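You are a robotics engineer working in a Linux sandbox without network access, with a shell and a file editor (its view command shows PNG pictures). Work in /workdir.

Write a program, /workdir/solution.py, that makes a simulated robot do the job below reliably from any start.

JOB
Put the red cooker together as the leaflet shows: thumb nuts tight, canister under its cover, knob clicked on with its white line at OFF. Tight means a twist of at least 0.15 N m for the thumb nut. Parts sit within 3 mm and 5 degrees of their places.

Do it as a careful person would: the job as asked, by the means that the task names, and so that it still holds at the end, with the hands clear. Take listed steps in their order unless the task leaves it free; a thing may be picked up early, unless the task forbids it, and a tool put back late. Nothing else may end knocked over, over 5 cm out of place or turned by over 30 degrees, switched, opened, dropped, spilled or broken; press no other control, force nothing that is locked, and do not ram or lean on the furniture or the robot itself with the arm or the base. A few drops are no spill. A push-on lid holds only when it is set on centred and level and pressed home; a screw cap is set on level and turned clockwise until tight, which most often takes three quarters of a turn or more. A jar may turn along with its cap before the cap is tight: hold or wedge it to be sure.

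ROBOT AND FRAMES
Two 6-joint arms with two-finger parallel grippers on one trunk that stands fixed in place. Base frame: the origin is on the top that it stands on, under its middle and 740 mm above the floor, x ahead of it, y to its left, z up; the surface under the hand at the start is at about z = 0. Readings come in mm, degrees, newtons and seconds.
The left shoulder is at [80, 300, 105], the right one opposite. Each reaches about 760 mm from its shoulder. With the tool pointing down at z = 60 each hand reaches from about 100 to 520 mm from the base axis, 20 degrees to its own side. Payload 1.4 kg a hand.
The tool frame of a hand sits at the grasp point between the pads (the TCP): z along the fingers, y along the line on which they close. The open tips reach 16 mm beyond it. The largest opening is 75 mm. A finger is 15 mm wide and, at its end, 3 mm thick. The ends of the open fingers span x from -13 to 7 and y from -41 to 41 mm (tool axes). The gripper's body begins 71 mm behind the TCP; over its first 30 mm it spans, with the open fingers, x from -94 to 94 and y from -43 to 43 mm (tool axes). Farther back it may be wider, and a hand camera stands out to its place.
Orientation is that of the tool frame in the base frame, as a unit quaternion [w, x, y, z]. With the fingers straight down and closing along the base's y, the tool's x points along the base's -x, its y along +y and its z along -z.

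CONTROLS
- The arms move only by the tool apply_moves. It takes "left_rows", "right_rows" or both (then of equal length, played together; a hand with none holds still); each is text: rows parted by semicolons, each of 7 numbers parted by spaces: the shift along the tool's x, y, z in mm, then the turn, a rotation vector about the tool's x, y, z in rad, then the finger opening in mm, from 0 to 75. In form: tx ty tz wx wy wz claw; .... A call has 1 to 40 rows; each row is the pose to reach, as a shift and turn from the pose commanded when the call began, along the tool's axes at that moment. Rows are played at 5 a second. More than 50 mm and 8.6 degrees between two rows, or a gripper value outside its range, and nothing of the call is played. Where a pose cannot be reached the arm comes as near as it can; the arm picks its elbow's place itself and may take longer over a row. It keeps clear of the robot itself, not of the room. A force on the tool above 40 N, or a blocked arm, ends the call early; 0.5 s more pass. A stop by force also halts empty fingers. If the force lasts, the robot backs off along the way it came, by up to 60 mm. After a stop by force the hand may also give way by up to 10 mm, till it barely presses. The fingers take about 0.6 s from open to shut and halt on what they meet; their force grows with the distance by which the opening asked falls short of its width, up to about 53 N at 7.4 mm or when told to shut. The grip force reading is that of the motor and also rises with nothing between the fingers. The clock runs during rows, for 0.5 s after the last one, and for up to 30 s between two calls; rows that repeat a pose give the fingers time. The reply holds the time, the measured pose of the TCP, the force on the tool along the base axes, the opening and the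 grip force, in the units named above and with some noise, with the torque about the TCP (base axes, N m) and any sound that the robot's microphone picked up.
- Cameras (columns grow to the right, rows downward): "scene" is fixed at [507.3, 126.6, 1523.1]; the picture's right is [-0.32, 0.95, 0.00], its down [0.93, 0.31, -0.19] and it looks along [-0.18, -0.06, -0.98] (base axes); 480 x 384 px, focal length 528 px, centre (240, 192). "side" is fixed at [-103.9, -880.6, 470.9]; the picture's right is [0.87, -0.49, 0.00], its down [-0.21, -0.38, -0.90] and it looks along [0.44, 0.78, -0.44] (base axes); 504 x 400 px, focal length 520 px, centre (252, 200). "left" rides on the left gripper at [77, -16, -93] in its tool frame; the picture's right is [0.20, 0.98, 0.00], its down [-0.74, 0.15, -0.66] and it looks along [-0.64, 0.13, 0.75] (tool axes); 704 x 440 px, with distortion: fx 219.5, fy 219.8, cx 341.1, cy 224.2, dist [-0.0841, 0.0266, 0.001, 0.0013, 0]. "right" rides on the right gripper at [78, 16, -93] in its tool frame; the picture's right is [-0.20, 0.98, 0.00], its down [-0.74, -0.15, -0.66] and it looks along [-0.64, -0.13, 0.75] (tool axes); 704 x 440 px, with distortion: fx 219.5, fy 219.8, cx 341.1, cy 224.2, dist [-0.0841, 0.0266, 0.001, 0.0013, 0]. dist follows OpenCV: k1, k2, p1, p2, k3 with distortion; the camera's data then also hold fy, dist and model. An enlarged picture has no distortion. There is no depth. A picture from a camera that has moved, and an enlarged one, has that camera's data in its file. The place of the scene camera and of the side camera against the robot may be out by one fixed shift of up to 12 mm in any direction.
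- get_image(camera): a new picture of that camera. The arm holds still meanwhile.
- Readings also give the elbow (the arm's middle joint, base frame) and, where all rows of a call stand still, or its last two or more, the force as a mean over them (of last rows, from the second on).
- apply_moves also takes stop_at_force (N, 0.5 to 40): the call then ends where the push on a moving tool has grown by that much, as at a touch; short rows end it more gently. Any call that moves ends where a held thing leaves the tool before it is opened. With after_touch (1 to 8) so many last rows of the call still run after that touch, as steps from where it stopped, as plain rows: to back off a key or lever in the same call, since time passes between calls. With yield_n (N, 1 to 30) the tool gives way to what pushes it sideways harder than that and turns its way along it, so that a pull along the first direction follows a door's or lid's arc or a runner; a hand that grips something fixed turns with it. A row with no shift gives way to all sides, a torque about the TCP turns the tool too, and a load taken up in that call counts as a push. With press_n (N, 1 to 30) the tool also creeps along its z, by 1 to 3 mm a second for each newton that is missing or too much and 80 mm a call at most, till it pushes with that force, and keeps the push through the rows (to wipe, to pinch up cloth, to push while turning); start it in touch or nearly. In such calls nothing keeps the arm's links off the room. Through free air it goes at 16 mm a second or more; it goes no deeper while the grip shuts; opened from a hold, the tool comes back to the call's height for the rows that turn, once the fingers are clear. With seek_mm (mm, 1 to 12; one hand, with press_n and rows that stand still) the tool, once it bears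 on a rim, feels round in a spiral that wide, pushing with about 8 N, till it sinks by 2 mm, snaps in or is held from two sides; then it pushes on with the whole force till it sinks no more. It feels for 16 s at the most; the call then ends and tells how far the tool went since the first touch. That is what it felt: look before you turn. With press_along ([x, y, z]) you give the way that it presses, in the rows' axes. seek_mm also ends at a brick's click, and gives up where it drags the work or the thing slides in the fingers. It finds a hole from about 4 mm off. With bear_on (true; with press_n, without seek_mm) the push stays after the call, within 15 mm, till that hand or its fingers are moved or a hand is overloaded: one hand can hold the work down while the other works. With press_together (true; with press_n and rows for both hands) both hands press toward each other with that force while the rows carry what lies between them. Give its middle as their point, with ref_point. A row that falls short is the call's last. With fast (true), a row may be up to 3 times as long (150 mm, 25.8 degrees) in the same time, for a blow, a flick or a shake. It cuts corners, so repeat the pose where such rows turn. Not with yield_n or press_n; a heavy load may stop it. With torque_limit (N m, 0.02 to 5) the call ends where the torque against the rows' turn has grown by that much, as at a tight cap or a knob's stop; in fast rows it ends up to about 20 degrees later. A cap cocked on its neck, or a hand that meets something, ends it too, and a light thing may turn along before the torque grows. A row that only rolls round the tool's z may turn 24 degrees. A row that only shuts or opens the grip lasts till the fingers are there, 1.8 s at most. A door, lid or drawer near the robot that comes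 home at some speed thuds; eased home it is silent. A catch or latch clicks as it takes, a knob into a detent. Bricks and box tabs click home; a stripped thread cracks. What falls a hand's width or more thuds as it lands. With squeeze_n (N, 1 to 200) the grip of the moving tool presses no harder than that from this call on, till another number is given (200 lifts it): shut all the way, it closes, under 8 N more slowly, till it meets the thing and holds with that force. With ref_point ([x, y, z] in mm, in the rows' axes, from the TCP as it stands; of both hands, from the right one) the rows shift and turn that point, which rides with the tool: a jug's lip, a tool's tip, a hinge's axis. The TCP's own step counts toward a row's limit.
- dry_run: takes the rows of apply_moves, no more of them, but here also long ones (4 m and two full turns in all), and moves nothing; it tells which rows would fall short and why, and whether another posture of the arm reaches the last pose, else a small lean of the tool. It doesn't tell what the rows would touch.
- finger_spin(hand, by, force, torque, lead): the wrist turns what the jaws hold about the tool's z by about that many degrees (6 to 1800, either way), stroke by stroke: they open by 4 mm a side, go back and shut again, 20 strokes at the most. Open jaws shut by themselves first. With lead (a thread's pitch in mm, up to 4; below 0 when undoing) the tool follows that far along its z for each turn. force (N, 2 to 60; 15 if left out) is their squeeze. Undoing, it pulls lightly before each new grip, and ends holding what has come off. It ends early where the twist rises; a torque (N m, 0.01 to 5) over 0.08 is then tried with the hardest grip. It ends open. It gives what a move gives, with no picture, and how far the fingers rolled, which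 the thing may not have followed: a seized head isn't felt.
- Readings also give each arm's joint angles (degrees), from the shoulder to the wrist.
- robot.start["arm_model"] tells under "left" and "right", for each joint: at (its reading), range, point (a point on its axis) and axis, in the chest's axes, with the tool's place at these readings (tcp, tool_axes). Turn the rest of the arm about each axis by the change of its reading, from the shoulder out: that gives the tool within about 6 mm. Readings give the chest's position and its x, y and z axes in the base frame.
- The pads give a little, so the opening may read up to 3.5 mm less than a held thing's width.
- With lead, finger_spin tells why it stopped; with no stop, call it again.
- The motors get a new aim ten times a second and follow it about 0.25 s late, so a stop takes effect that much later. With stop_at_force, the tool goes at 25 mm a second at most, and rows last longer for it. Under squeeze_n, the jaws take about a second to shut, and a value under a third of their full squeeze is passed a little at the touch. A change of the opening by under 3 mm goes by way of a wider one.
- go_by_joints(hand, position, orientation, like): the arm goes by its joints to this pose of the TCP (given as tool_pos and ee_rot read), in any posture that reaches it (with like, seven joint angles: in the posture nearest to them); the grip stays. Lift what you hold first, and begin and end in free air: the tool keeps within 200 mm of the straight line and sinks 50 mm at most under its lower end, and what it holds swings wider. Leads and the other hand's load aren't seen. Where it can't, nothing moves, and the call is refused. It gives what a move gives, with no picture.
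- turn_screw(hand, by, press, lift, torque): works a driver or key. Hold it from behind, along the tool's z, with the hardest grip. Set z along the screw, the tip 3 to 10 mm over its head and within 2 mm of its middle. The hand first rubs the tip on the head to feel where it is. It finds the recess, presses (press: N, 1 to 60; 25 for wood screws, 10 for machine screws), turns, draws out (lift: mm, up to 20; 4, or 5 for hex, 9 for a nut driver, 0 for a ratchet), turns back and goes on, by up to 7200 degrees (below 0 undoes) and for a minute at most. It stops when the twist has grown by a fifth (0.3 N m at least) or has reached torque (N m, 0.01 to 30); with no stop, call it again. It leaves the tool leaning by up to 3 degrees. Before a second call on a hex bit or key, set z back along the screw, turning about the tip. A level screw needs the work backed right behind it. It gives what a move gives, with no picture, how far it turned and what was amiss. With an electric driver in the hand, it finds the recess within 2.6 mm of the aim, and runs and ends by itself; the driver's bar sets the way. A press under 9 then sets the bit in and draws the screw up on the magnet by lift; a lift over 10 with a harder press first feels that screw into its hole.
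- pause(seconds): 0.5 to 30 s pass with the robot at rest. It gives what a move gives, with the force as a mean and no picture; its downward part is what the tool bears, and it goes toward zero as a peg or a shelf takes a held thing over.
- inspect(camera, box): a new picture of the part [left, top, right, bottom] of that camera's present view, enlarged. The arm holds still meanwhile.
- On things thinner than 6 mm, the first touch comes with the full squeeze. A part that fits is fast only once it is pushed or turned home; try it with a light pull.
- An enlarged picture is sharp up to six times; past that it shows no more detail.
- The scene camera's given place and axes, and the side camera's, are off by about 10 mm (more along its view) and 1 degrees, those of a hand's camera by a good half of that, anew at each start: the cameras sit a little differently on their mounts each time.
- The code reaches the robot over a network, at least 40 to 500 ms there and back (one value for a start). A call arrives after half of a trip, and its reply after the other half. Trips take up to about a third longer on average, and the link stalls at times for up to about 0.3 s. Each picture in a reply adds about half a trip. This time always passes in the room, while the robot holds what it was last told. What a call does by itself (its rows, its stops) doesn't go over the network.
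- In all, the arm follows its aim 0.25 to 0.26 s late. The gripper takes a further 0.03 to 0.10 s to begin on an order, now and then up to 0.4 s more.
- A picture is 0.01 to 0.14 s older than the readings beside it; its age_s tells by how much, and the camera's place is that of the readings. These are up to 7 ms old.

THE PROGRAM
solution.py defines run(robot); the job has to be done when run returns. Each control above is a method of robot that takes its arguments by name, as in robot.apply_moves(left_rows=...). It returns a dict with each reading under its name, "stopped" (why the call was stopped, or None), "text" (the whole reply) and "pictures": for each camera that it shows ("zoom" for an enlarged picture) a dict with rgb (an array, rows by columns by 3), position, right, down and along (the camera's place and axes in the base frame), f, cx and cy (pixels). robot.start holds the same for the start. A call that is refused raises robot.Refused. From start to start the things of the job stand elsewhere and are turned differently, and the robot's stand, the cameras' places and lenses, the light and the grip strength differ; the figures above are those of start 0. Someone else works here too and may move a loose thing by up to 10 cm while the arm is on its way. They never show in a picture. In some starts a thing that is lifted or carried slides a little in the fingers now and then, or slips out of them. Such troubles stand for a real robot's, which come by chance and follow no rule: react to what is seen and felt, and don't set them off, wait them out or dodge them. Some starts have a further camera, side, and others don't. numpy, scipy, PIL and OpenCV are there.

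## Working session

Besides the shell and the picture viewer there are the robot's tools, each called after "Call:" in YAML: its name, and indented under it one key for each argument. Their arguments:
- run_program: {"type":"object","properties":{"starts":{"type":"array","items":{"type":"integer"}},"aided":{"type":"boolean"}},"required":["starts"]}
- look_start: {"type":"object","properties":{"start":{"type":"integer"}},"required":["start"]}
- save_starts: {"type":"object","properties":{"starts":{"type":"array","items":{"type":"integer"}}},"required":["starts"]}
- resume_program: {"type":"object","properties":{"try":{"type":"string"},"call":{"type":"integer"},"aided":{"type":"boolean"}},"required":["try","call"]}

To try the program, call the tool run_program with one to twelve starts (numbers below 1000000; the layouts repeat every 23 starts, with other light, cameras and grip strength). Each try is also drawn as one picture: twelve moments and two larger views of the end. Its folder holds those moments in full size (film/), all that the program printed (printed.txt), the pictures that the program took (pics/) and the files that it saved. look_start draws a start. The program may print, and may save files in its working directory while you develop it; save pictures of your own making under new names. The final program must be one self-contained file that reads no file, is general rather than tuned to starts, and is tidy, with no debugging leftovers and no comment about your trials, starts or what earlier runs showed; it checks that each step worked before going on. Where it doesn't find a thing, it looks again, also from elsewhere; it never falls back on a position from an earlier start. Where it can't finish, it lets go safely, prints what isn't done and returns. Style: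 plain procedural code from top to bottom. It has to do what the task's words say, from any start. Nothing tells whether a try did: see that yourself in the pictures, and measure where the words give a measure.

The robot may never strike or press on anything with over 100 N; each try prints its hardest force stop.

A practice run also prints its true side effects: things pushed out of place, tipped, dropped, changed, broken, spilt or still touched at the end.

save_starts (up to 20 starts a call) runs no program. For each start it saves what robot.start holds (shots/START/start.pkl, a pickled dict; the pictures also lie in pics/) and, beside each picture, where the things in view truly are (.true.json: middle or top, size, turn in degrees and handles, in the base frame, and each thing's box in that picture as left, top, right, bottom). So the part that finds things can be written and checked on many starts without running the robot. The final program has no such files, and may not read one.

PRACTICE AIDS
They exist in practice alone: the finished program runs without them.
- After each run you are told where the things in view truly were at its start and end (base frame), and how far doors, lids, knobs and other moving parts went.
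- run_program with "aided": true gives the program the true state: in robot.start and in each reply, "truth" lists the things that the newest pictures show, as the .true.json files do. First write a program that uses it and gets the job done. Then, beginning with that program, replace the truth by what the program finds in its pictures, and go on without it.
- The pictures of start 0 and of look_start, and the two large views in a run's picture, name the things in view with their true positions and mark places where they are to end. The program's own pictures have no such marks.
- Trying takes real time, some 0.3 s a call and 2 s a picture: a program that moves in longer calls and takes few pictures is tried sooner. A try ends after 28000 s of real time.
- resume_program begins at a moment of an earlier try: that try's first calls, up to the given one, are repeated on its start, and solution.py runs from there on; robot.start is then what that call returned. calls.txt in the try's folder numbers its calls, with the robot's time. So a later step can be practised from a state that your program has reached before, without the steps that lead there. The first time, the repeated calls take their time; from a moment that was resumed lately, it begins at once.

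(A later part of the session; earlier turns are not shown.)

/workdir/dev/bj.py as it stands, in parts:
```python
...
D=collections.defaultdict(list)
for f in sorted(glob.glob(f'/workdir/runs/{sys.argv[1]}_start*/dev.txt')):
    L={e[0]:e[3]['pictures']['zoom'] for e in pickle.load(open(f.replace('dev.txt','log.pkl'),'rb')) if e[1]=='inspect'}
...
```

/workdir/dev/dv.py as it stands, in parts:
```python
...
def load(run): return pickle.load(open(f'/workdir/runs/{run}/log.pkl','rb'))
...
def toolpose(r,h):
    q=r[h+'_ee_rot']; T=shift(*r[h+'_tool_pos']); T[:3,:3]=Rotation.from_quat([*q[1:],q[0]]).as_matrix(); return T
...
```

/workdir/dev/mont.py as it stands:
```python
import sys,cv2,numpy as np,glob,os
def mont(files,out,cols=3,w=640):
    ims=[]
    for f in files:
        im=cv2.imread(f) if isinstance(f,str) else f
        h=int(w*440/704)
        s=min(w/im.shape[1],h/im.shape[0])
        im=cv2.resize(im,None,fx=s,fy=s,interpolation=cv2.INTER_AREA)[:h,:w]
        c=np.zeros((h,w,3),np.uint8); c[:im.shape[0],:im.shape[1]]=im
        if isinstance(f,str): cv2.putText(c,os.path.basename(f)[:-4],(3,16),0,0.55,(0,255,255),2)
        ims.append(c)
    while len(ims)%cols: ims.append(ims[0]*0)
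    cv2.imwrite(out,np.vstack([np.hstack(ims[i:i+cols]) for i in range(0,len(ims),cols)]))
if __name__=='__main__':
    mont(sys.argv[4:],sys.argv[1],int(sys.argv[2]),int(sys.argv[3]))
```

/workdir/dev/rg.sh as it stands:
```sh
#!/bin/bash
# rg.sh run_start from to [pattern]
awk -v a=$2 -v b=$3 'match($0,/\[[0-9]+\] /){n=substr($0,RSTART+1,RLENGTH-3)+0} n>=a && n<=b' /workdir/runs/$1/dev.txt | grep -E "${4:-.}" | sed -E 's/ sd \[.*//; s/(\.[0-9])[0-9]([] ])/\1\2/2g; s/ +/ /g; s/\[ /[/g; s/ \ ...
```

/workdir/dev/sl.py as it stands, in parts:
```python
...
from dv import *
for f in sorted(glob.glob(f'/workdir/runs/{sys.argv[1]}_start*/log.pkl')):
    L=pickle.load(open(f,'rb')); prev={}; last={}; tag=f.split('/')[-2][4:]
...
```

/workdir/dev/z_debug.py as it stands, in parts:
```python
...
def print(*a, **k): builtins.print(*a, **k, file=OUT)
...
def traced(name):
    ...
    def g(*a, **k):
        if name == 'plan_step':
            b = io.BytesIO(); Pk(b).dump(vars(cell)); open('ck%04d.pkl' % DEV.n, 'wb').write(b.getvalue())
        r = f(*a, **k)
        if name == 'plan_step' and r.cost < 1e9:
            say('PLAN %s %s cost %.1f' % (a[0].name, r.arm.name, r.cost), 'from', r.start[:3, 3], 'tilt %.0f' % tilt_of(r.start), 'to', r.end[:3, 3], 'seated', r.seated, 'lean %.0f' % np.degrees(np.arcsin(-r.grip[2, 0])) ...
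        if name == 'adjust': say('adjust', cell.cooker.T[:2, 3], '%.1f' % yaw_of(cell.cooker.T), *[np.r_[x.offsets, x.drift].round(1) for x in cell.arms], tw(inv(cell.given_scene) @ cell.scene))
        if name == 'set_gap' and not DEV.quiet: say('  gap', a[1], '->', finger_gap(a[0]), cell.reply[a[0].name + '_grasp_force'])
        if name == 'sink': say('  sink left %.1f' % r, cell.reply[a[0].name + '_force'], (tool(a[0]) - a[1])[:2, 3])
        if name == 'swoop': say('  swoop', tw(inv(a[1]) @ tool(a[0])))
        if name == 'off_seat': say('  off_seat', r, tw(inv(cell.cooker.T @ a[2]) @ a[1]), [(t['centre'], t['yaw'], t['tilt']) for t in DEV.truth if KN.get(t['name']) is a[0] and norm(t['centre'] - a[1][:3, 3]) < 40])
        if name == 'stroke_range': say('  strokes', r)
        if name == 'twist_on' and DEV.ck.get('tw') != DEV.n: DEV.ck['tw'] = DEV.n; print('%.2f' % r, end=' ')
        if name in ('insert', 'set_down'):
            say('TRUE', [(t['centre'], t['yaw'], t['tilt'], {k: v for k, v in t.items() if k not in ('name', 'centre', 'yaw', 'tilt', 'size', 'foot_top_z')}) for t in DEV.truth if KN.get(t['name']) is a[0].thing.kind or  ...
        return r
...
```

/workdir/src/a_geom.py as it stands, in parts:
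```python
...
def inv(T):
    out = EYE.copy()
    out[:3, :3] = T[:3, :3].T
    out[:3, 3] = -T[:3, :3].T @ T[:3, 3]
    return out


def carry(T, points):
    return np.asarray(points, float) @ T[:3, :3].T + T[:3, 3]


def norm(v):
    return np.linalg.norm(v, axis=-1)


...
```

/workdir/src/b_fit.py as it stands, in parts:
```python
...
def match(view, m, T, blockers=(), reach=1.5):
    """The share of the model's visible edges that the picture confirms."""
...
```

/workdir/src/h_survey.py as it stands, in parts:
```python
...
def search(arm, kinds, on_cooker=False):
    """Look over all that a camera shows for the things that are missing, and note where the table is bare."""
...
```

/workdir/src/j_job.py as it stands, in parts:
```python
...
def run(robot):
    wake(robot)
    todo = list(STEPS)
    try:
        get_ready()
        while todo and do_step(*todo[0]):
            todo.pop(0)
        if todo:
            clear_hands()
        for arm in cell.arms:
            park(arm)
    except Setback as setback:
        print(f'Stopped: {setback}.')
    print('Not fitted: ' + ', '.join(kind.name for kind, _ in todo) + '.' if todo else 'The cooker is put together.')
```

Call:
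run_program:
  starts: [2,6,12,13]
  aided: true

```text
start 2: the program ran to its end; ended at 744 s after 467 calls; force stops 1, the hardest at 42 N; side effects: none; picture: runs/022_start2/film.png
truly, at the start (base frame, mm): red cooker middle [343.0, 21.0, 42.0], turned -89.0 degrees; drip pan middle [391.0, 436.0, 19.0], turned -96.0 degrees; burner base middle [90.0, 478.0, 13.0], turned 94.0 degrees; flame ring middle [120.0, 132.0, 7.0], turned -85.0 degrees; burner cap middle [435.0, 254.0, 16.0], turned -172.0 degrees; pot prong middle [222.0, -187.0, 34.0], turned 180.0 degrees; pot prong middle [222.0, -234.0, 34.0], turned 180.0 degrees; pot prong middle [222.0, -281.0, 34.0], turned 180.0 degrees; pot prong middle [222.0, -328.0, 34.0], turned 180.0 degrees; blue gas canister middle [390.0, -199.0, 37.0], turned -90.0 degrees; canister cover middle [481.0, -313.0, 21.0], turned 77.0 degrees; thumb nut middle [323.0, -344.0, 17.0], turned 87.0 degrees; thumb nut middle [515.0, -429.0, 13.0], turned -121.0 degrees; control knob middle [331.0, -478.0, 13.0], turned -127.0 degrees; slotted draining board middle [325.0, -287.0, 13.0], turned -90.0 degrees; grey draining board middle [325.0, 353.0, 4.0], turned -90.0 degrees
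truly, at the end (base frame, mm): red cooker middle [343.0, 21.0, 42.0], turned -89.0 degrees; drip pan middle [341.0, 67.0, 71.0], turned -89.0 degrees; burner base middle [90.0, 478.0, 13.0], turned 94.0 degrees; flame ring middle [120.0, 132.0, 7.0], turned -85.0 degrees; burner cap middle [435.0, 254.0, 16.0], turned -172.0 degrees; pot prong middle [343.0, 1.0, 89.0], turned -88.0 degrees; pot prong middle [275.0, 66.0, 89.0], turned -179.0 degrees; pot prong middle [339.0, 134.0, 89.0], turned 91.0 degrees; pot prong middle [408.0, 69.0, 89.0], turned 1.0 degrees; blue gas canister middle [390.0, -199.0, 37.0], turned -90.0 degrees; canister cover middle [378.0, -90.0, 79.0], turned -89.0 degrees; thumb nut middle [323.0, -344.0, 17.0], turned 87.0 degrees; thumb nut middle [515.0, -429.0, 13.0], turned -121.0 degrees; control knob middle [331.0, -478.0, 13.0], turned -127.0 degrees; grey draining board middle [325.0, 353.0, 4.0], turned -90.0 degrees; slotted draining board middle [325.0, -287.0, 13.0], turned -90.0 degrees

start 6: the program ran to its end; ended at 787 s after 461 calls; force stops 0; side effects: none; picture: runs/022_start6/film.png
truly, at the start (base frame, mm): red cooker middle [365.0, 40.0, 42.0], turned -87.0 degrees; drip pan middle [405.0, 392.0, 19.0], turned -83.0 degrees; burner base middle [244.0, 439.0, 21.0], turned -90.0 degrees; flame ring middle [136.0, 453.0, 7.0], turned 72.0 degrees; burner cap middle [175.0, 269.0, 9.0], turned 49.0 degrees; pot prong middle [270.0, -177.0, 34.0], turned 175.0 degrees; pot prong middle [266.0, -224.0, 34.0], turned 175.0 degrees; pot prong middle [262.0, -271.0, 34.0], turned 175.0 degrees; pot prong middle [258.0, -318.0, 34.0], turned 175.0 degrees; blue gas canister middle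 [436.0, -204.0, 37.0], turned -95.0 degrees; canister cover middle [478.0, -337.0, 21.0], turned 79.0 degrees; thumb nut middle [328.0, -397.0, 17.0], turned -81.0 degrees; thumb nut middle [587.0, -443.0, 9.0], turned -176.0 degrees; control knob middle [221.0, -413.0, 19.0], turned 2.0 degrees; slotted draining board middle [364.0, -286.0, 13.0], turned -95.0 degrees; grey draining board middle [364.0, 351.0, 4.0], turned -90.0 degrees
truly, at the end (base frame, mm): red cooker middle [365.0, 40.0, 42.0], turned -87.0 degrees; drip pan middle [364.0, 87.0, 71.0], turned -87.0 degrees; burner base middle [244.0, 439.0, 21.0], turned -90.0 degrees; flame ring middle [136.0, 453.0, 7.0], turned 72.0 degrees; burner cap middle [175.0, 269.0, 9.0], turned 49.0 degrees; pot prong middle [360.0, 153.0, 89.0], turned 93.0 degrees; pot prong middle [430.0, 90.0, 89.0], turned 3.0 degrees; pot prong middle [298.0, 83.0, 89.0], turned -177.0 degrees; pot prong middle [367.0, 21.0, 89.0], turned -86.0 degrees; blue gas canister middle [436.0, -204.0, 37.0], turned -95.0 degrees; canister cover middle [403.0, -69.0, 79.0], turned 93.0 degrees; thumb nut middle [328.0, -397.0, 17.0], turned -81.0 degrees; thumb nut middle [587.0, -443.0, 9.0], turned -176.0 degrees; control knob middle [221.0, -413.0, 19.0], turned 2.0 degrees; grey draining board middle [364.0, 351.0, 4.0], turned -90.0 degrees; slotted draining board middle [364.0, -286.0, 13.0], turned -95.0 degrees

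start 12: the program ran to its end; ended at 980 s after 615 calls; force stops 0; side effects: none; picture: runs/022_start12/film.png
truly, at the start (base frame, mm): red cooker middle [388.0, 26.0, 42.0], turned -90.0 degrees; drip pan middle [442.0, 438.0, 19.0], turned -90.0 degrees; burner base middle [160.0, 204.0, 13.0], turned -173.0 degrees; flame ring middle [198.0, 449.0, 15.0], turned -39.0 degrees; burner cap middle [194.0, 65.0, 8.0], turned -27.0 degrees; pot prong middle [272.0, -187.0, 34.0], turned 180.0 degrees; pot prong middle [272.0, -234.0, 34.0], turned 180.0 degrees; pot prong middle [272.0, -281.0, 34.0], turned 180.0 degrees; pot prong middle [272.0, -328.0, 34.0], turned 180.0 degrees; blue gas canister middle [440.0, -199.0, 37.0], turned -90.0 degrees; canister cover middle [440.0, -302.0, 21.0], turned -90.0 degrees; thumb nut middle [405.0, -461.0, 9.0], turned -90.0 degrees; thumb nut middle [491.0, -434.0, 13.0], turned -2.0 degrees; control knob middle [349.0, -389.0, 21.0], turned 65.0 degrees; slotted draining board middle [375.0, -287.0, 13.0], turned -90.0 degrees; grey draining board middle [340.0, 362.0, 4.0], turned -92.0 degrees
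truly, at the end (base frame, mm): red cooker middle [388.0, 26.0, 42.0], turned -90.0 degrees; drip pan middle [388.0, 73.0, 71.0], turned -90.0 degrees; burner base middle [160.0, 204.0, 13.0], turned -173.0 degrees; flame ring middle [198.0, 449.0, 15.0], turned -39.0 degrees; burner cap middle [194.0, 65.0, 8.0], turned -27.0 degrees; pot prong middle [388.0, 139.0, 89.0], turned 90.0 degrees; pot prong middle [388.0, 7.0, 89.0], turned -90.0 degrees; pot prong middle [322.0, 74.0, 89.0], turned 180.0 degrees; pot prong middle [454.0, 73.0, 89.0], turned 0.0 degrees; blue gas canister middle [440.0, -199.0, 37.0], turned -90.0 degrees; canister cover middle [418.0, -86.0, 79.0], turned 90.0 degrees; thumb nut middle [405.0, -461.0, 9.0], turned -90.0 degrees; thumb nut middle [491.0, -434.0, 13.0], turned -2.0 degrees; control knob middle [349.0, -389.0, 21.0], turned 65.0 degrees; grey draining board middle [340.0, 362.0, 4.0], turned -92.0 degrees; slotted draining board middle [375.0, -287.0, 13.0], turned -90.0 degrees

start 13: the program ran to its end; ended at 816 s after 516 calls; force stops 0; side effects: none; picture: runs/022_start13/film.png
truly, at the start (base frame, mm): red cooker middle [383.0, 129.0, 42.0], turned -94.0 degrees; drip pan middle [456.0, 493.0, 19.0], turned -18.0 degrees; burner base middle [226.0, 530.0, 21.0], turned 154.0 degrees; flame ring middle [195.0, 349.0, 13.0], turned -109.0 degrees; burner cap middle [148.0, 187.0, 8.0], turned -89.0 degrees; pot prong middle [272.0, -87.0, 34.0], turned 180.0 degrees; pot prong middle [272.0, -134.0, 34.0], turned 180.0 degrees; pot prong middle [272.0, -181.0, 34.0], turned 180.0 degrees; pot prong middle [272.0, -228.0, 34.0], turned 180.0 degrees; blue gas canister middle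 [440.0, -99.0, 37.0], turned -90.0 degrees; canister cover middle [440.0, -202.0, 21.0], turned -90.0 degrees; thumb nut middle [431.0, -302.0, 17.0], turned 28.0 degrees; thumb nut middle [594.0, -357.0, 9.0], turned -142.0 degrees; control knob middle [188.0, -355.0, 13.0], turned 136.0 degrees; slotted draining board middle [375.0, -187.0, 13.0], turned -90.0 degrees; grey draining board middle [375.0, 453.0, 4.0], turned -90.0 degrees
truly, at the end (base frame, mm): red cooker middle [383.0, 129.0, 42.0], turned -94.0 degrees; drip pan middle [387.0, 175.0, 71.0], turned -94.0 degrees; burner base middle [226.0, 530.0, 21.0], turned 154.0 degrees; flame ring middle [195.0, 349.0, 13.0], turned -109.0 degrees; burner cap middle [148.0, 187.0, 8.0], turned -89.0 degrees; pot prong middle [392.0, 241.0, 89.0], turned 85.0 degrees; pot prong middle [453.0, 170.0, 89.0], turned -4.0 degrees; pot prong middle [382.0, 109.0, 89.0], turned -95.0 degrees; pot prong middle [321.0, 180.0, 89.0], turned 177.0 degrees; blue gas canister middle [440.0, -99.0, 37.0], turned -90.0 degrees; canister cover middle [404.0, 14.0, 79.0], turned -94.0 degrees; thumb nut middle [431.0, -302.0, 17.0], turned 28.0 degrees; thumb nut middle [594.0, -357.0, 9.0], turned -142.0 degrees; control knob middle [188.0, -355.0, 13.0], turned 136.0 degrees; grey draining board middle [375.0, 453.0, 4.0], turned -90.0 degrees; slotted draining board middle [375.0, -187.0, 13.0], turned -90.0 degrees
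```

```bash
cd /workdir; cat > dev/story.py <<'EOF'
import sys,re,glob
# story.py run [starts]: one line per try: part:arm/width/lean(engage tries) and setbacks
for d in sorted(glob.glob(f'/workdir/runs/{sys.argv[1]}_start*'),key=lambda s:int(s.split('start')[-1])):
    s=d.split('start')[-1]
    if sys.argv[2:] and s not in sys.argv[2:]: continue
    out=[]; n=0
    for l in open(d+'/dev.txt'):
        m=re.search(r'\[(\d+)\] (.*)',l)
        if 'Error' in l or 'Not fitted' in l or 'Stopped' in l: out.append(l.strip())
        if not m: continue
        c,t=m.groups()
        if t.strip().startswith('swoop'): out[-1]+='.'
        p=re.match(r'PLAN \w+ (\w+) (\w)\w+ cost ([\d.]+).*seated (\w+) lean (\S+) w (\d+)',t)
        if p: out.append('%s@%s%s%s'%('~'*(p[4]=='False')+p[1][:4],c,p[2].upper(),p[6] if p[1] in ('prong','knob','cover') else '')+('(c%.0f)'%float(p[3]) if float(p[3])>4 else ''))
        if t.startswith(('SETBACK','REFUSED')): out.append('<<%s %s>>'%(c,t[8:]))
        if t.startswith('!!'): out.append('{%s %s}'%(c,re.sub(r'apply_moves|None|stopped in row.*?\): |\(the readings.*|; the commanded.*','',t[3:]).strip()[:70]))
        if t.startswith('END'): out.append('%s@%s'%(t,c))
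    print(s+':',' '.join(out))
EOF
python3 dev/story.py 022; grep -h SEARCH runs/022_*/dev.txt | cut -c1-220
```

```text
2: pan@132L. pron@166R56. pron@202R56. <<237 the pot prong does not sit in its place>> pron@244L5 pron@249L5 {275 the force on the tool passed its limit at 42 N} <<275 the left arm was held up>> pron@294R56.. pron@342R5.. pron@389L56 pron@392L56.. cove@435R55. END t=940 cpu=178@467
6: pan@115L... pron@179R56. pron@214R5.. pron@265L5...... pron@361L5. pron@395R56. cove@431R55. END t=984 cpu=148@461
12: pan@108L. pron@147R56. pron@182R56.... pron@255L5.. pron@305L5 <<308 the pot prong is not where it was>> pron@318L5 <<321 the pot prong is not where it was>> pron@331L5 <<334 the pot prong is not where it was>> pron@344L5 <<347 the pot prong is not where it was>> pron@357L5(c5). pron@392R5............. cove@583R55 cove@585R55. END t=1200 cpu=187@615
13: pan@115L. pron@151R5 <<167 the pot prong does not lie in the fingers as it should>> pron@187R5(c4)........ pron@316L5 <<330 the pot prong is not in the fingers>> pron@341L5. pron@373L56. ~pron@410R56(c16) ~pron@413R56(c17) pron@436L56(c14). cove@470R55.. END t=1010 cpu=173@516
[6] SEARCH None cooker 34/y-1 | missing []
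[104] SEARCH None pan 6/y-1 cover 22/y0 canister 3/y0 nut 6 nut 6/t90:90 cap 5 prong 7/y-1 prong 7/y-0 prong 7/y-0 prong 7/y-0 knob 6/y-1 base 6 | missing ['flame ring']
[108] SEARCH None ring 7 | missing []
[317] SEARCH None  | missing []
[318] SEARCH None  | missing []
[330] SEARCH None  | missing []
[331] SEARCH None  | missing []
[343] SEARCH None  | missing []
[344] SEARCH None  | missing []
[356] SEARCH None  | missing []
[357] SEARCH None  | missing []
[6] SEARCH None cooker 26/y0 | missing []
[111] SEARCH None pan 6/y1 cover 9/y0 canister 2/y0 ring 2/t0:12 nut 6 nut 8 cap 4 prong 8/y-0 prong 8/y-0 prong 7/y-0 prong 7/y0 knob 7/y-2 | missing ['burner base']
[115] SEARCH None base 5 | missing []
[186] SEARCH None  | missing []
[187] SEARCH None  | missing []
[340] SEARCH None prong 11/y2/t90:102 | missing []
[341] SEARCH None  | missing []
[6] SEARCH None cooker 27/y0 | missing []
[116] SEARCH None pan 7/y-0 cover 17/y-0 canister 2/y-0 ring 6 nut 4 nut 8/t90:90 cap 6 prong 5/y-1 prong 5/y-1 prong 5/y-1 prong 5/y-0 | missing ['control knob', 'burner base']
[128] SEARCH None base 9 | missing ['control knob']
[132] SEARCH None knob 7/y-1 | missing []
[243] SEARCH None  | missing []
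[244] SEARCH None  | missing []
[293] SEARCH None  | missing []
[294] SEARCH None  | missing []
[6] SEARCH None cooker 4/y-0 | missing []
[110] SEARCH None pan 3/y-0 cover 8/y0 canister 2/y-0 nut 4 nut 5 cap 5 prong 5/y-1 prong 5/y-1 prong 5/y-1 prong 5/y-1 knob 3/y-0/t0:20 | missing ['flame ring', 'burner base']
[115] SEARCH None ring 5 base 4 | missing []
```

```bash
cd /workdir; dev/rg.sh 022_start2 226 293 "look_|sink|off_seat|sits|gap|SETB|TRUE" | cut -c1-150; cd dev; python3 ov.py 3 640 '022_start2:236,237,248,249,258,265'
```

```text
[230] sink left 0.2 [5.8, 4.1, 8.4] [0.85 -0.2]
[231] look_at_cooker 0.65 d [1.0 -1. 0.0] a [-0.1 -0.0 -0.2]
[232] look_in_hand 0.66 d [0.5 1.1 -0.4] a [0.0 0.5 1.6]
[232] look_in_hand 0.61 d [0.3 -0.4 0.1] a [-0.0 -0.2 -0.0]
[232] off_seat [1.42 -1.0 0.7] [-0.3 1.6 -1.1 0.7 -0.0 0.1] [([407.0, 69.0, 89.0], 2.0, 1)]
[233] gap 68.0 -> 68.0 0.0
[236] look_at_cooker 0.70 d [-0.0 0.2 -0.5] a [0.1 0.1 0.2]
[237] sits 0.57 d [0.4 0.8 0.6] a [0.4 0.0 0.0]
[237] sits 0.72 d [1.7 4.6 0.1] a [3.7 -1.5 -2.2]
[237] off_seat [3.09 1.0 4.6] [1.8 4.5 0.1 3.7 -1.5 -2.2] [([408.0, 69.0, 89.0], 1.0, 0)]
[237] SETBACK the pot prong does not sit in its place
[239] gap 76.0 -> 75.0 0.0
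[244] off_seat [95.84 -0.7 87.9] [-70.0 68.0 -1.6 4.4 2.2 87.7] [([408.0, 69.0, 89.0], 1.0, 0)]
[244] off_seat [2.56 -0.7 4.9] [2.0 4.0 -1.6 4.2 -1.3 -2.2] [([408.0, 69.0, 89.0], 1.0, 0)]
[244] off_seat [92.82 -0.7 92.3] [-61.9 -68.0 -1.6 2.2 -4.4 -92.1] [([408.0, 69.0, 89.0], 1.0, 0)]
[244] off_seat [264.78 -59.2 91.6] [234.1 -123.7 -59.2 -0. -0. -91.6] [([222.0, -234.0, 34.0], -180.0, 0)]
[244] off_seat [355.03 -59.2 178.3] [-189.7 -300.1 -59.2 0. 0. 178.3] [([222.0, -234.0, 34.0], -180.0, 0)]
[244] off_seat [386.44 -59.2 88.3] [-366.1 123.7 -59.2 0. 0. 88.3] [([222.0, -234.0, 34.0], -180.0, 0)]
[244] off_seat [223.63 -59.1 91.5] [187.2 -122.3 -59.1 -0. -0. -91.5] [([222.0, -187.0, 34.0], -180.0, 0)]
[244] off_seat [315.56 -59.1 178.4] [-188.3 -253.2 -59.1 0. 0. 178.5] [([222.0, -187.0, 34.0], -180.0, 0)]
[244] off_seat [341.85 -59.1 88.4] [-319.2 122.3 -59.1 0. 0. 88.5] [([222.0, -187.0, 34.0], -180.0, 0)]
[246] look_at_cooker 0.73 d [2.5 0.4 -0.7] a [0.1 -0.0 0.0]
[247] look_at 0.66 d [6.4 2.8 -3.7] a [0.8 -1.3 -0.6]
[247] off_seat [3.9 -2.43 1.7] [3.9 2.3 -3.0 0.9 -1.2 -0.7] [([408.0, 69.0, 89.0], 1.0, 0)]
[248] look_at_cooker 0.74 d [-0.0 -0.0 -0.0] a [-0.0 -0.0 -0.0]
[249] sits 0.60 d [0.1 0.3 -0.4] a [0.2 0.3 0.0]
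[249] sits 0.67 d [4.4 2.7 -3.1] a [1.3 -1.5 -0.8]
[249] off_seat [0.35 -0.3 0.4] [0.1 0.3 -0.4 0.2 0.3 0.0] [([408.0, 69.0, 89.0], 1.0, 0)]
[249] off_seat [266.23 -59.2 91.6] [234.1 -126.6 -59.2 -0. -0. -91.6] [([222.0, -234.0, 34.0], -180.0, 0)]
[249] off_seat [387.46 -59.2 88.3] [-366.1 126.6 -59.2 0. 0. 88.3] [([222.0, -234.0, 34.0], -180.0, 0)]
[249] off_seat [225.29 -59.1 91.5] [187.2 -125.2 -59.1 -0. -0. -91.5] [([222.0, -187.0, 34.0], -180.0, 0)]
[249] off_seat [342.97 -59.1 88.4] [-319.2 125.2 -59.1 0. 0. 88.4] [([222.0, -187.0, 34.0], -180.0, 0)]
[251] look_at_cooker 0.66 d [-2.2 -1.8 -0.6] a [-0.2 -0.1 -0.1]
[252] look_at 0.48 d [2.3 1.5 -3.6] a [0.0 -0.6 0.2]
[252] off_seat [90.32 -3.3 90.2] [-64.4 63.5 -3.6 0.5 -0.4 90.2] [([276.0, 66.0, 89.0], -179.0, 0)]
[257] look_at 0.63 d [-0.8 -0.4 2.3] a [-0.1 0.6 -0.3]
[263] sink left -0.3 [1.2, -0.6, 2.2] [0.42 0.1]
[264] gap 0 -> 5.6 49.8
[266] look_in_hand 0.37 d [-8.8 0.0 -2.2] a [-0.2 -6.3 1.8]
[266] look_in_hand 0.20 d [-0.2 0.4 -0.1] a [-0.3 0.1 -0.0]
[268] look_at_cooker 0.64 d [0.6 0.9 -1.0] a [0.2 0.4 -0.0]
[269] look_in_hand 0.47 d [-0.3 3.8 -0.9] a [-0.0 -1.6 -0.6]
[269] look_in_hand 0.41 d [0.1 0.5 -0.3] a [0.0 0.1 -0.5]
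[269] look_at_seat 0.84 d [0.0 0.1 -0.] a [0. 0. 0.]
[273] look_at_cooker 0.63 d [-1.0 0.2 -2.7] a [0.3 -0.2 0.0]
[274] look_in_hand 0.47 d [-0.9 -0.5 -0.0] a [0.4 -0.9 -1.1]
[274] look_in_hand 0.44 d [-0.3 -0.1 0.0] a [0.2 0.0 -0.4]
[274] look_at_seat 0.79 d [-0.4 -0.3 0.0] a [-0. -0. 0.]
[275] SETBACK the left arm was held up
[280] look_in_hand 0.42 d [0.4 -1.7 -0.5] a [0.9 7.3 -0.2]
[280] look_in_hand 0.24 d [0.0 -0.3 -0.0] a [0.1 0.0 0.0]
[285] sink left 28.0 [2.2, 0.0, 17.1] [2.15 0.1]
[286] gap 17.9 -> 17.8 0.0
[287] TRUE [([343.0, 21.0, 42.0], -89.0, 0, {}), ([222.0, -187.0, 34.0], -180.0, 0, {}), ([222.0, -234.0, 34.0], -180.0, 0, {}), ([433.0, 317.0, 34.0]
[288] gap 83.0 -> 75.0 0.1
no 258
no 265
```

View /workdir/tmp/a.png

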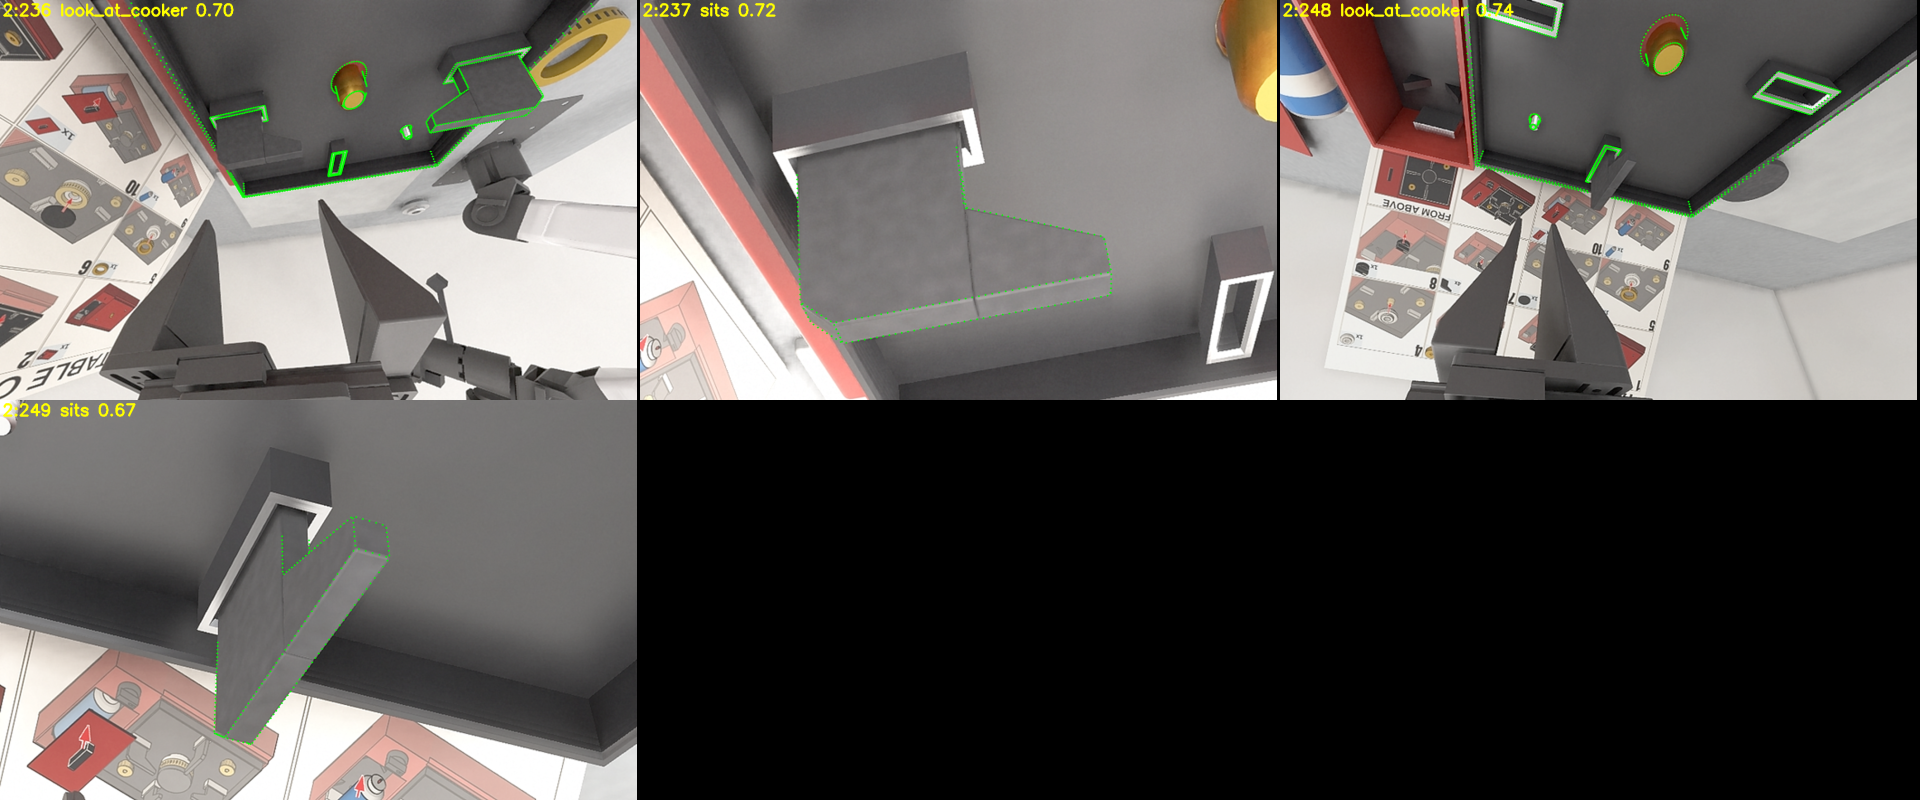

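```bash
cd /workdir; sed -i "s/if name == 'off_seat': say/if name == 'off_seat' and r[0] < 25: say/" dev/z_debug.py; cat dev/sl.py | head -20; dev/rg.sh 022_start13 151 168 "look_|sink|gap|SETB" | cut -c1-150;  dev/rg.sh 022_start13 316 332 "look_|sink|gap|SETB" | cut -c1-150; dev/rg.sh 022_start12 305 322 "look_|sink|gap|SETB" | cut -c1-150; cd dev; python3 ov.py 3 640 '022_start2:257,266,274' '022_start13:153,167,319' '022_start12:307,308,308p'
```

```text
# sl.py run : true movements of held things in the fingers, and things that jumped
from dv import *
for f in sorted(glob.glob(f'/workdir/runs/{sys.argv[1]}_start*/log.pkl')):
    L=pickle.load(open(f,'rb')); prev={}; last={}; tag=f.split('/')[-2][4:]
    for e in L:
        r=e[3]
        if e[1]=='fit' or 'left_tool_pos' not in r or not r.get('truth'): continue
        for h in 'left','right':
            T=toolpose(r,h)
            if r[h+'_grasp_force']>30 and r[h+'_finger_gap']>1.5:
                t=min([t for t in r['truth'] if 'cooker' not in t['name'] and 'board' not in t['name'] and ((t['name']=='drip pan')==(r[h+'_finger_gap']<4))] or r['truth'],key=lambda t:norm(t['centre']-T[:3,3])); p=carry(inv(T),t['centre'])
                if h in prev and prev[h][0]==t['name'] and norm(p-prev[h][1])>float(sys.argv[2]) and norm(T[:3,3]-prev[h][2])<60: print(tag,e[0],'slide',t['name'],(p-prev[h][1]).round())
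                prev[h]=t['name'],p,T[:3,3],prev[h][3] if h in prev else r['time_s']
            else:
                if 'left the tool' in str(r.get('stopped')) and h in prev: print(tag,e[0],'DROP',prev[h][0],'after %.1f s'%(r['time_s']-prev[h][3]),T[:3,3],[(t['centre'],t['tilt']) for t in r['truth'] if t['name']==prev[h][0]])
                prev.pop(h,0)
[154] look_at 0.81 d [1.2 -2. 0.3] a [1.4 0.9 0.5]
[157] look_at 0.63 d [0.1 2.4 0.3] a [-0.9 0.3 0.0]
[161] sink left -0.0 [0.7, 1.5, 2.0] [0.2 0.21]
[162] gap 0 -> 5.4 56.9
[164] look_in_hand 0.56 d [-3.4 -0.4 -0.9] a [0.3 -0.5 0.0]
[164] look_in_hand 0.49 d [-0.5 -0.7 -0.3] a [-0.1 0.1 0.2]
[166] look_at_cooker 0.60 d [-0.1 0.2 0.4] a [-0.1 0.9 0.8]
[167] look_in_hand 0.26 d [-0.8 -3.3 -0.4] a [-0.4 -3.0 -0.1]
[167] look_in_hand 0.23 d [-0.2 0.0 0.1] a [-0.2 -0.0 0.0]
[167] SETBACK the pot prong does not lie in the fingers as it should
[319] look_at 0.77 d [4.9 3.2 6.9] a [-0.4 1.0 0.1]
[323] look_at 0.68 d [-0.0 -2.8 1.9] a [0.7 0.5 -0.5]
[328] sink left -0.8 [1.6, -5.8, 0.9] [0.1 -0.35]
[329] gap 0 -> 5.4 57.1
[330] SETBACK the pot prong is not in the fingers
[332] gap 8.0 -> 8.1 0.1
[307] look_at_cooker 0.51 d [-0.7 -2.8 0.1] a [0.2 -0.0 -0.3]
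[308] look_at 0.34 d [1.4 1.5 -3.] a [-0.4 -0.1 -0.1]
[308] SETBACK the pot prong is not where it was
[310] gap 26.2 -> 26.2 0.0
[312] gap 76.0 -> 74.9 0.0
[320] look_at_cooker 0.55 d [0.4 1.0 -0.1] a [0.2 0.0 0.0]
[321] look_at 0.31 d [1.5 1.2 -2.8] a [-0.5 0.1 -0.2]
[321] SETBACK the pot prong is not where it was
no 153
```

View /workdir/tmp/a.png

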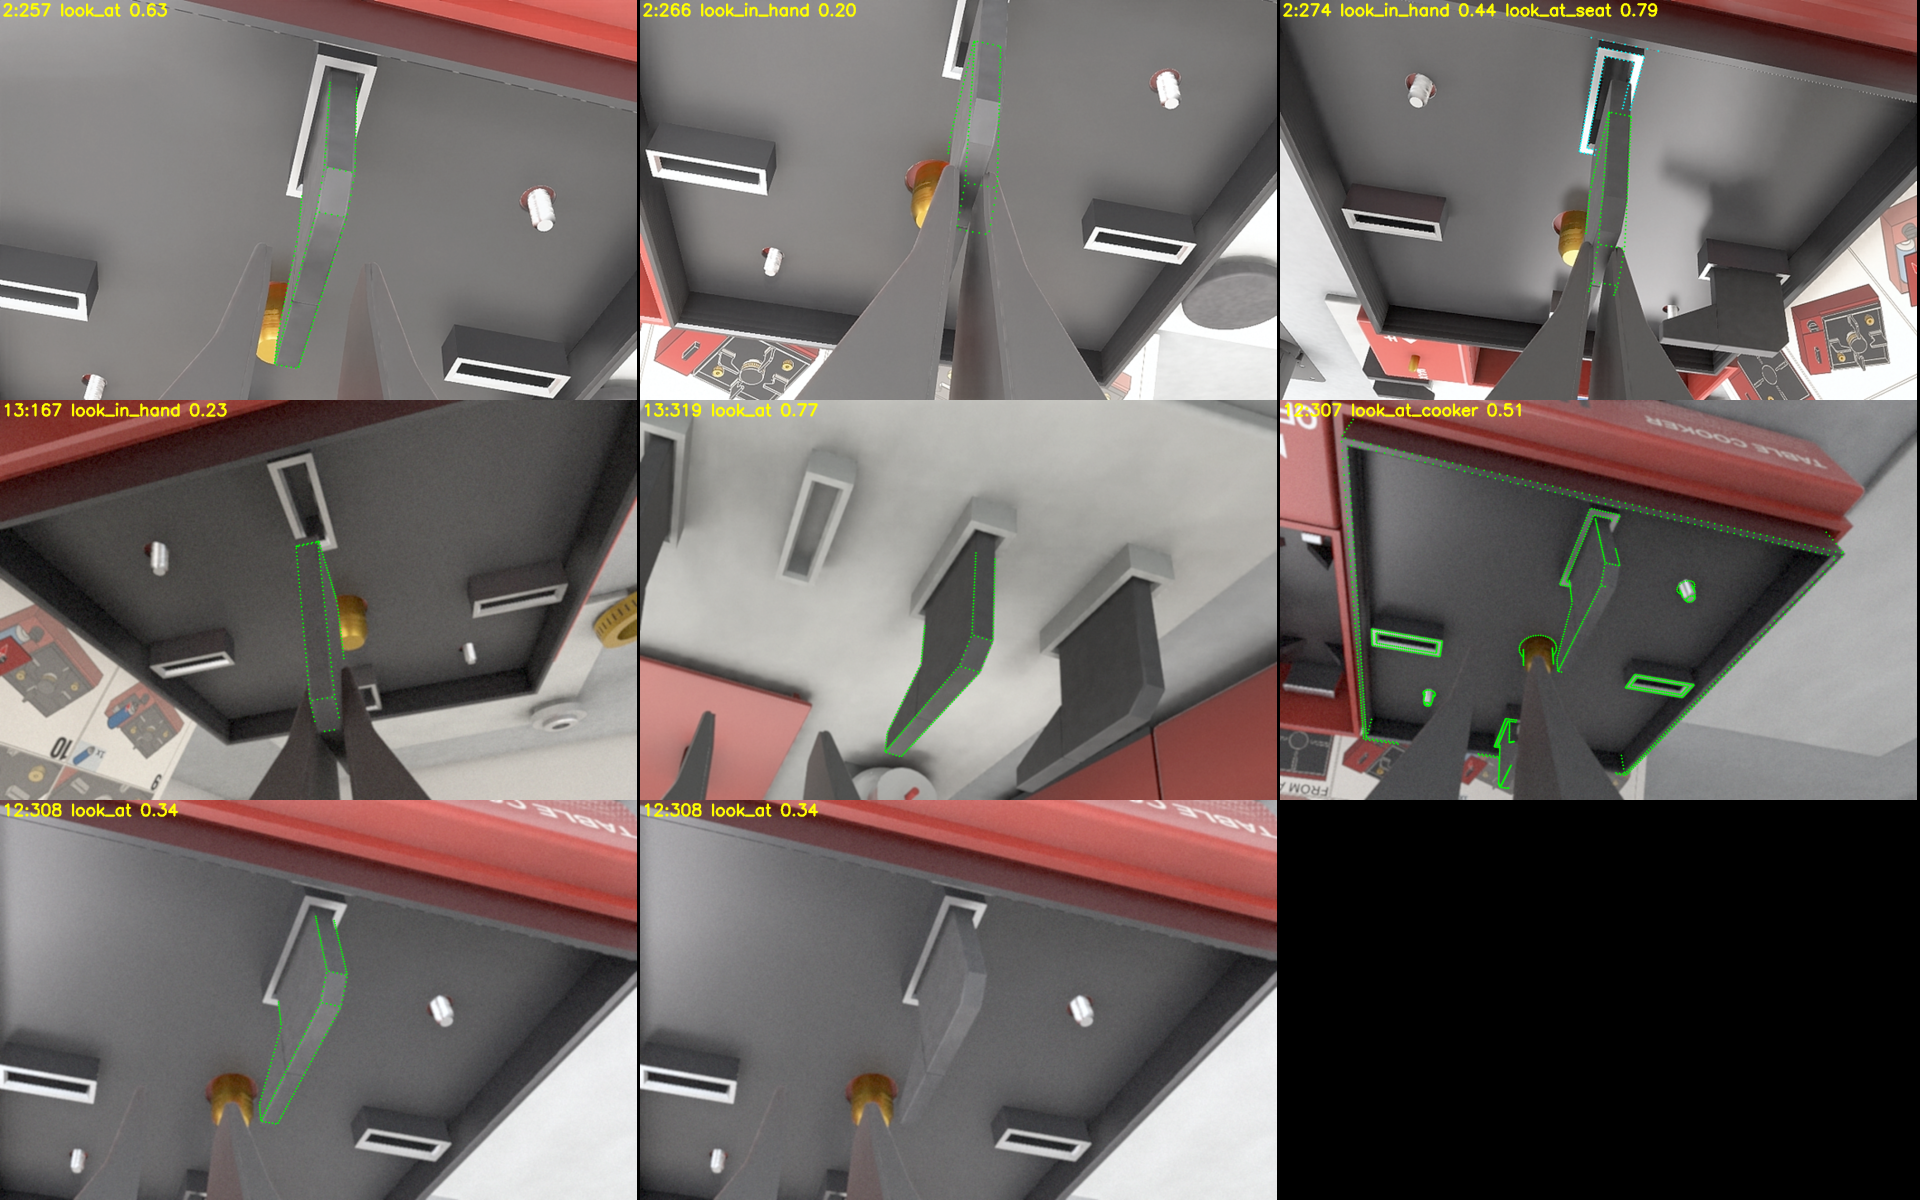

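```bash
cd /workdir/dev; cat > ih.py <<'EOF'
# ih.py run name: true centre of the held thing in the read tool frame through each hold (only changes > 2.5 mm)
from dv import *
for f in sorted(glob.glob(f'/workdir/runs/{sys.argv[1]}/log.pkl')):
    L=pickle.load(open(f,'rb')); tag=f.split('/')[-2][9:]; cur={}
    for e in L:
        r=e[3]
        if e[1]=='fit' or 'left_tool_pos' not in r or not r.get('truth'): continue
        for h in 'left','right':
            T=toolpose(r,h); ts=[t for t in r['truth'] if sys.argv[2] in t['name'] and norm(t['centre']-T[:3,3])<(130 if 'pan' in t['name'] else 55)]
            if r[h+'_grasp_force']>30 and ts and r[h+'_finger_gap']>1.5:
                t=min(ts,key=lambda t:norm(t['centre']-T[:3,3])); p=carry(inv(T),t['centre'])
                c=cur.setdefault(h,[None,'%s %s gap %.0f:'%(tag,h[0],r[h+'_finger_gap']),r['time_s']])
                if c[0] is None or norm(p-c[0])>3.5: c[0]=p; c[1]+=' [%d +%.0fs] %s t%d'%(e[0],r['time_s']-c[2],p.round().astype(int).tolist(),t['tilt'])
            elif h in cur: print(cur.pop(h)[1][:260],'| end',e[0])
EOF
python3 ih.py '022_*' prong; python3 - <<'EOF'
import pickle
for s,ns in ((13,(329,330,331)),(2,(264,265))):
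    for e in pickle.load(open(f'/workdir/runs/022_start{s}/log.pkl','rb')):
        if e[0] in ns and e[1]!='fit': r=e[3]; print(e[0],r['left_tool_pos'],r['left_force'],r['left_moment'],r['left_finger_gap'],r['stopped'],[(t['centre'],t['tilt']) for t in r['truth'] if 'prong' in t['name']])
EOF
```

```text
12 r gap 55: [158 +0s] [8, 0, 28] t0 [161 +9s] [13, -2, 32] t1 | end 178
12 r gap 55: [193 +0s] [8, -2, 26] t0 [202 +14s] [9, -4, 30] t1 | end 251
12 l gap 5: [268 +0s] [17, -5, 12] t0 [275 +11s] [15, -2, 12] t1 | end 301
12 l gap 5: [368 +0s] [7, -7, 19] t1 [371 +12s] [7, 0, 15] t19 | end 388
12 r gap 5: [404 +0s] [-4, -3, 20] t0 [407 +7s] [-1, 0, 21] t2 | end 579
13 r gap 5: [162 +0s] [2, -5, 23] t0 [165 +8s] [5, -5, 27] t2 [170 +20s] [4, 1, 23] t2 | end 182
13 r gap 5: [199 +0s] [1, 0, 20] t0 [202 +9s] [1, -3, 27] t3 [226 +40s] [5, -2, 32] t0 | end 312
13 l gap 5: [329 +0s] [4, -6, 21] t0 | end 330
13 l gap 5: [351 +0s] [-1, -6, 21] t0 [354 +9s] [-14, 1, 23] t3 | end 369
13 l gap 55: [384 +0s] [5, -4, 29] t0 [387 +10s] [4, 2, 22] t1 | end 406
13 r gap 55: [423 +0s] [21, -5, 4] t102 [426 +8s] [25, -7, 6] t92 | end 435
13 l gap 55: [445 +0s] [-14, -5, 28] t90 [448 +10s] [-8, 2, 24] t4 | end 466
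2 r gap 55: [177 +0s] [9, 4, 27] t0 | end 198
2 r gap 55: [212 +0s] [8, 4, 27] t0 [215 +10s] [15, 2, 25] t3 | end 233
2 l gap 6: [264 +0s] [-4, -13, 20] t0 [265 +2s] [2, -13, 39] t1 [267 +7s] [-12, -2, 41] t6 [272 +12s] [-9, -2, 39] t0 [277 +19s] [-6, -3, 41] t4 [278 +24s] [-2, -3, 37] t4 | end 286
2 r gap 55: [305 +0s] [10, 2, 27] t0 | end 338
2 r gap 5: [355 +0s] [-9, -3, 20] t1 [358 +7s] [-5, 2, 19] t2 | end 385
2 l gap 55: [405 +0s] [3, -3, 26] t0 [408 +7s] [7, -11, 25] t1 | end 431
6 r gap 55: [191 +0s] [4, -4, 26] t0 [194 +10s] [-8, 2, 30] t0 | end 210
6 r gap 6: [225 +0s] [-5, 4, 15] t1 [228 +8s] [-14, -1, 22] t2 | end 261
6 l gap 5: [279 +0s] [26, 0, 16] t0 [282 +8s] [18, 6, 17] t1 [327 +72s] [16, 8, 18] t1 | end 357
6 l gap 5: [371 +0s] [1, 16, 39] t0 [374 +11s] [0, -2, 24] t1 | end 391
6 r gap 55: [406 +0s] [9, -1, 25] t0 [409 +8s] [8, 10, 24] t1 | end 427
329 [268.2, -128.2, 54.7] [-0.6, 1.2, -0.1] [-0.07, 0.04, 0.03] 5.4 None [([272.0, -87.0, 34.0], 0), ([272.0, -134.0, 34.0], 0), ([382.0, 109.0, 89.0], 0), ([272.0, -228.0, 34.0], 0)]
330 [269.3, -129.8, 97.6] [-2.4, 9.8, -2.9] [-0.09, 0.05, -0.01] 0.0 None [([272.0, -87.0, 34.0], 0), ([310.0, -129.0, 21.0], 69), ([382.0, 109.0, 89.0], 0), ([272.0, -228.0, 34.0], 0)]
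331 [269.3, -129.7, 97.6] [-2.5, 8.4, -2.9] [-0.06, 0.05, 0.02] 0.0 None [([272.0, -87.0, 34.0], 0), ([314.0, -125.0, 16.0], 102), ([382.0, 109.0, 89.0], 0), ([272.0, -228.0, 34.0], 0)]
264 [269.2, 77.9, 108.4] [2.1, -2.4, 4.1] [0.02, 0.03, 0.05] 5.6 None [([222.0, -187.0, 34.0], 0), ([222.0, -234.0, 34.0], 0), ([276.0, 66.0, 89.0], 0), ([408.0, 69.0, 89.0], 0)]
265 [272.0, 78.6, 148.5] [-3.6, 3.5, -4.2] [-0.02, -0.03, 0.06] 4.8 None [([222.0, -187.0, 34.0], 0), ([222.0, -234.0, 34.0], 0), ([275.0, 67.0, 109.0], 1), ([408.0, 69.0, 89.0], 0)]
```

```bash
cd /workdir; cat > dev/sd.py <<'EOF'
import re,glob,sys,numpy as np
for f in sorted(glob.glob(f'/workdir/runs/{sys.argv[1]}/dev.txt')):
    part=''; L=open(f).read().split('\n'); out=[]; g=0; lifts=0
    for i,l in enumerate(L):
        if 'PLAN' in l: part=l.split()[3] if l.split()[1]=='PLAN' else l.split('PLAN')[1].split()[1]; g=0
        m=re.search(r'\[(\d+)\]\s+look_in_hand (\S+) d \[(.*?)\] a \[(.*?)\]',l)
        if m and 'look_in_hand' in L[i+1] and L[i+1].startswith('['+m[1]+']'):
            d=np.array(m[3].split(),float); a=np.array(m[4].split(),float); k=float(L[i+1].split()[2]); g+=1; lifts+=g==1
            if (np.linalg.norm(d)>3.5 or np.linalg.norm(a)>5) and float(m[2])>k+.12: out.append('%s#%d@%s %s/%s d%s a%s'%(part,g,m[1],m[2],k,d.round().astype(int).tolist(),a.round().astype(int).tolist()))
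        if 'left the tool' in l or 'not in the fingers' in l: out.append('DROP %s#%d'%(part,g))
    print(f.split('/')[-2],lifts,'; '.join(out)[:420])
EOF
python3 dev/sd.py '02[012]*'
```

```text
020_start0 6 pan#6@216 0.58/0.34 d[2, -1, 6] a[-3, 2, 0]; pan#7@221 0.73/0.36 d[-2, 0, -5] a[3, 0, 0]
020_start1 9 
020_start12 8 nut#4@308 0.97/0.77 d[-1, -1, -1] a[0, 5, 0]; nut#1@366 0.78/0.26 d[-1, 1, -1] a[0, 5, 0]; nut#2@372 0.74/0.15 d[-2, 0, -1] a[3, 11, 0]
020_start13 0 
020_start2 2 pan#2@301 0.77/0.37 d[0, 1, -4] a[0, -3, 0]
020_start20 8 
020_start3 17 DROP pan#1; pan#2@227 0.77/0.56 d[0, 1, -7] a[1, -5, 0]; nut#2@315 0.74/0.08 d[0, -1, -5] a[0, -1, 0]; prong#2@653 0.25/0.07 d[-4, -2, 5] a[-4, 3, 4]; prong#1@706 0.35/0.06 d[-16, -2, 1] a[1, 12, -4]; prong#1@835 0.36/0.11 d[14, -4, -1] a[0, -14, -6]; prong#2@919 0.57/0.32 d[0, -2, -3] a[0, 1, 0]; prong#1@985 0.32/0.07 d[-5, -7, 4] a[-4, -1, -2]
020_start5 11 DROP base#1; prong#1@659 0.55/0.14 d[-2, 0, 1] a[1, -1, -9]; prong#1@789 0.50/0.14 d[0, -1, 0] a[1, -1, -9]; prong#4@804 0.64/0.1 d[4, -4, 1] a[-5, 2, 4]; prong#18@895 0.63/0.5 d[9, 2, -5] a[0, -13, 0]; prong#1@984 0.35/0.2 d[-8, -1, 9] a[-1, 4, -1]; prong#8@1025 0.37/0.19 d[-2, 1, 5] a[0, 4, 0]; prong#12@1049 0.44/0.3 d[2, -1, 2] a[-2, 6, 0]; prong#14@1064 0.47/0.34 d[-3, 5, 1] a[-1, 3, -1]; prong#15@1069 0.57/0.36 
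020_start6 8 cap#1@571 0.76/0.01 d[-4, -2, -5] a[4, -10, 0]
020_start7 9 base#2@720 0.74/0.37 d[4, 0, -1] a[0, 0, 0]; prong#5@986 0.71/0.56 d[3, -7, -4] a[3, -8, 0]; prong#1@1030 0.42/0.09 d[-19, 1, 6] a[0, 15, -2]; prong#4@1046 0.54/0.25 d[0, 0, 13] a[-1, 7, -1]; prong#8@1075 0.36/0.16 d[-7, -4, -1] a[-1, 11, 1]
020_start8 10 prong#1@525 0.39/0.1 d[-6, -3, 5] a[-1, 1, -1]; prong#1@760 0.43/0.11 d[2, -1, -2] a[2, -1, -9]; prong#1@939 0.37/0.2 d[-8, -2, 6] a[0, 6, -2]; prong#1@1198 0.57/0.29 d[5, 0, 2] a[0, -5, 1]; prong#3@1206 0.48/0.35 d[-13, -2, 1] a[2, 8, -3]; prong#8@1242 0.37/0.2 d[-2, 1, 5] a[1, 2, 1]; prong#10@1254 0.39/0.23 d[1, 2, 3] a[1, -2, 2]
020_start9 3 
021_start0 6 DROP cover#1
021_start1 3 knob#1@147 0.63/0.44 d[-3, 1, 6] a[1, 0, -1]
022_start12 7 prong#10@250 0.71/0.57 d[4, -1, -1] a[3, -1, -2]
022_start13 8 prong#6@232 0.36/0.23 d[-1, -3, -2] a[0, 1, 0]; DROP prong#0; DROP prong#0
022_start2 8 prong#1@266 0.37/0.2 d[-9, 0, -2] a[0, -6, 2]; prong#4@280 0.42/0.24 d[0, -2, -1] a[1, 7, 0]; prong#1@407 0.74/0.3 d[0, -4, -1] a[3, 1, -1]
022_start6 7 pan#7@165 0.75/0.47 d[0, 0, -5] a[1, 0, 1]
```

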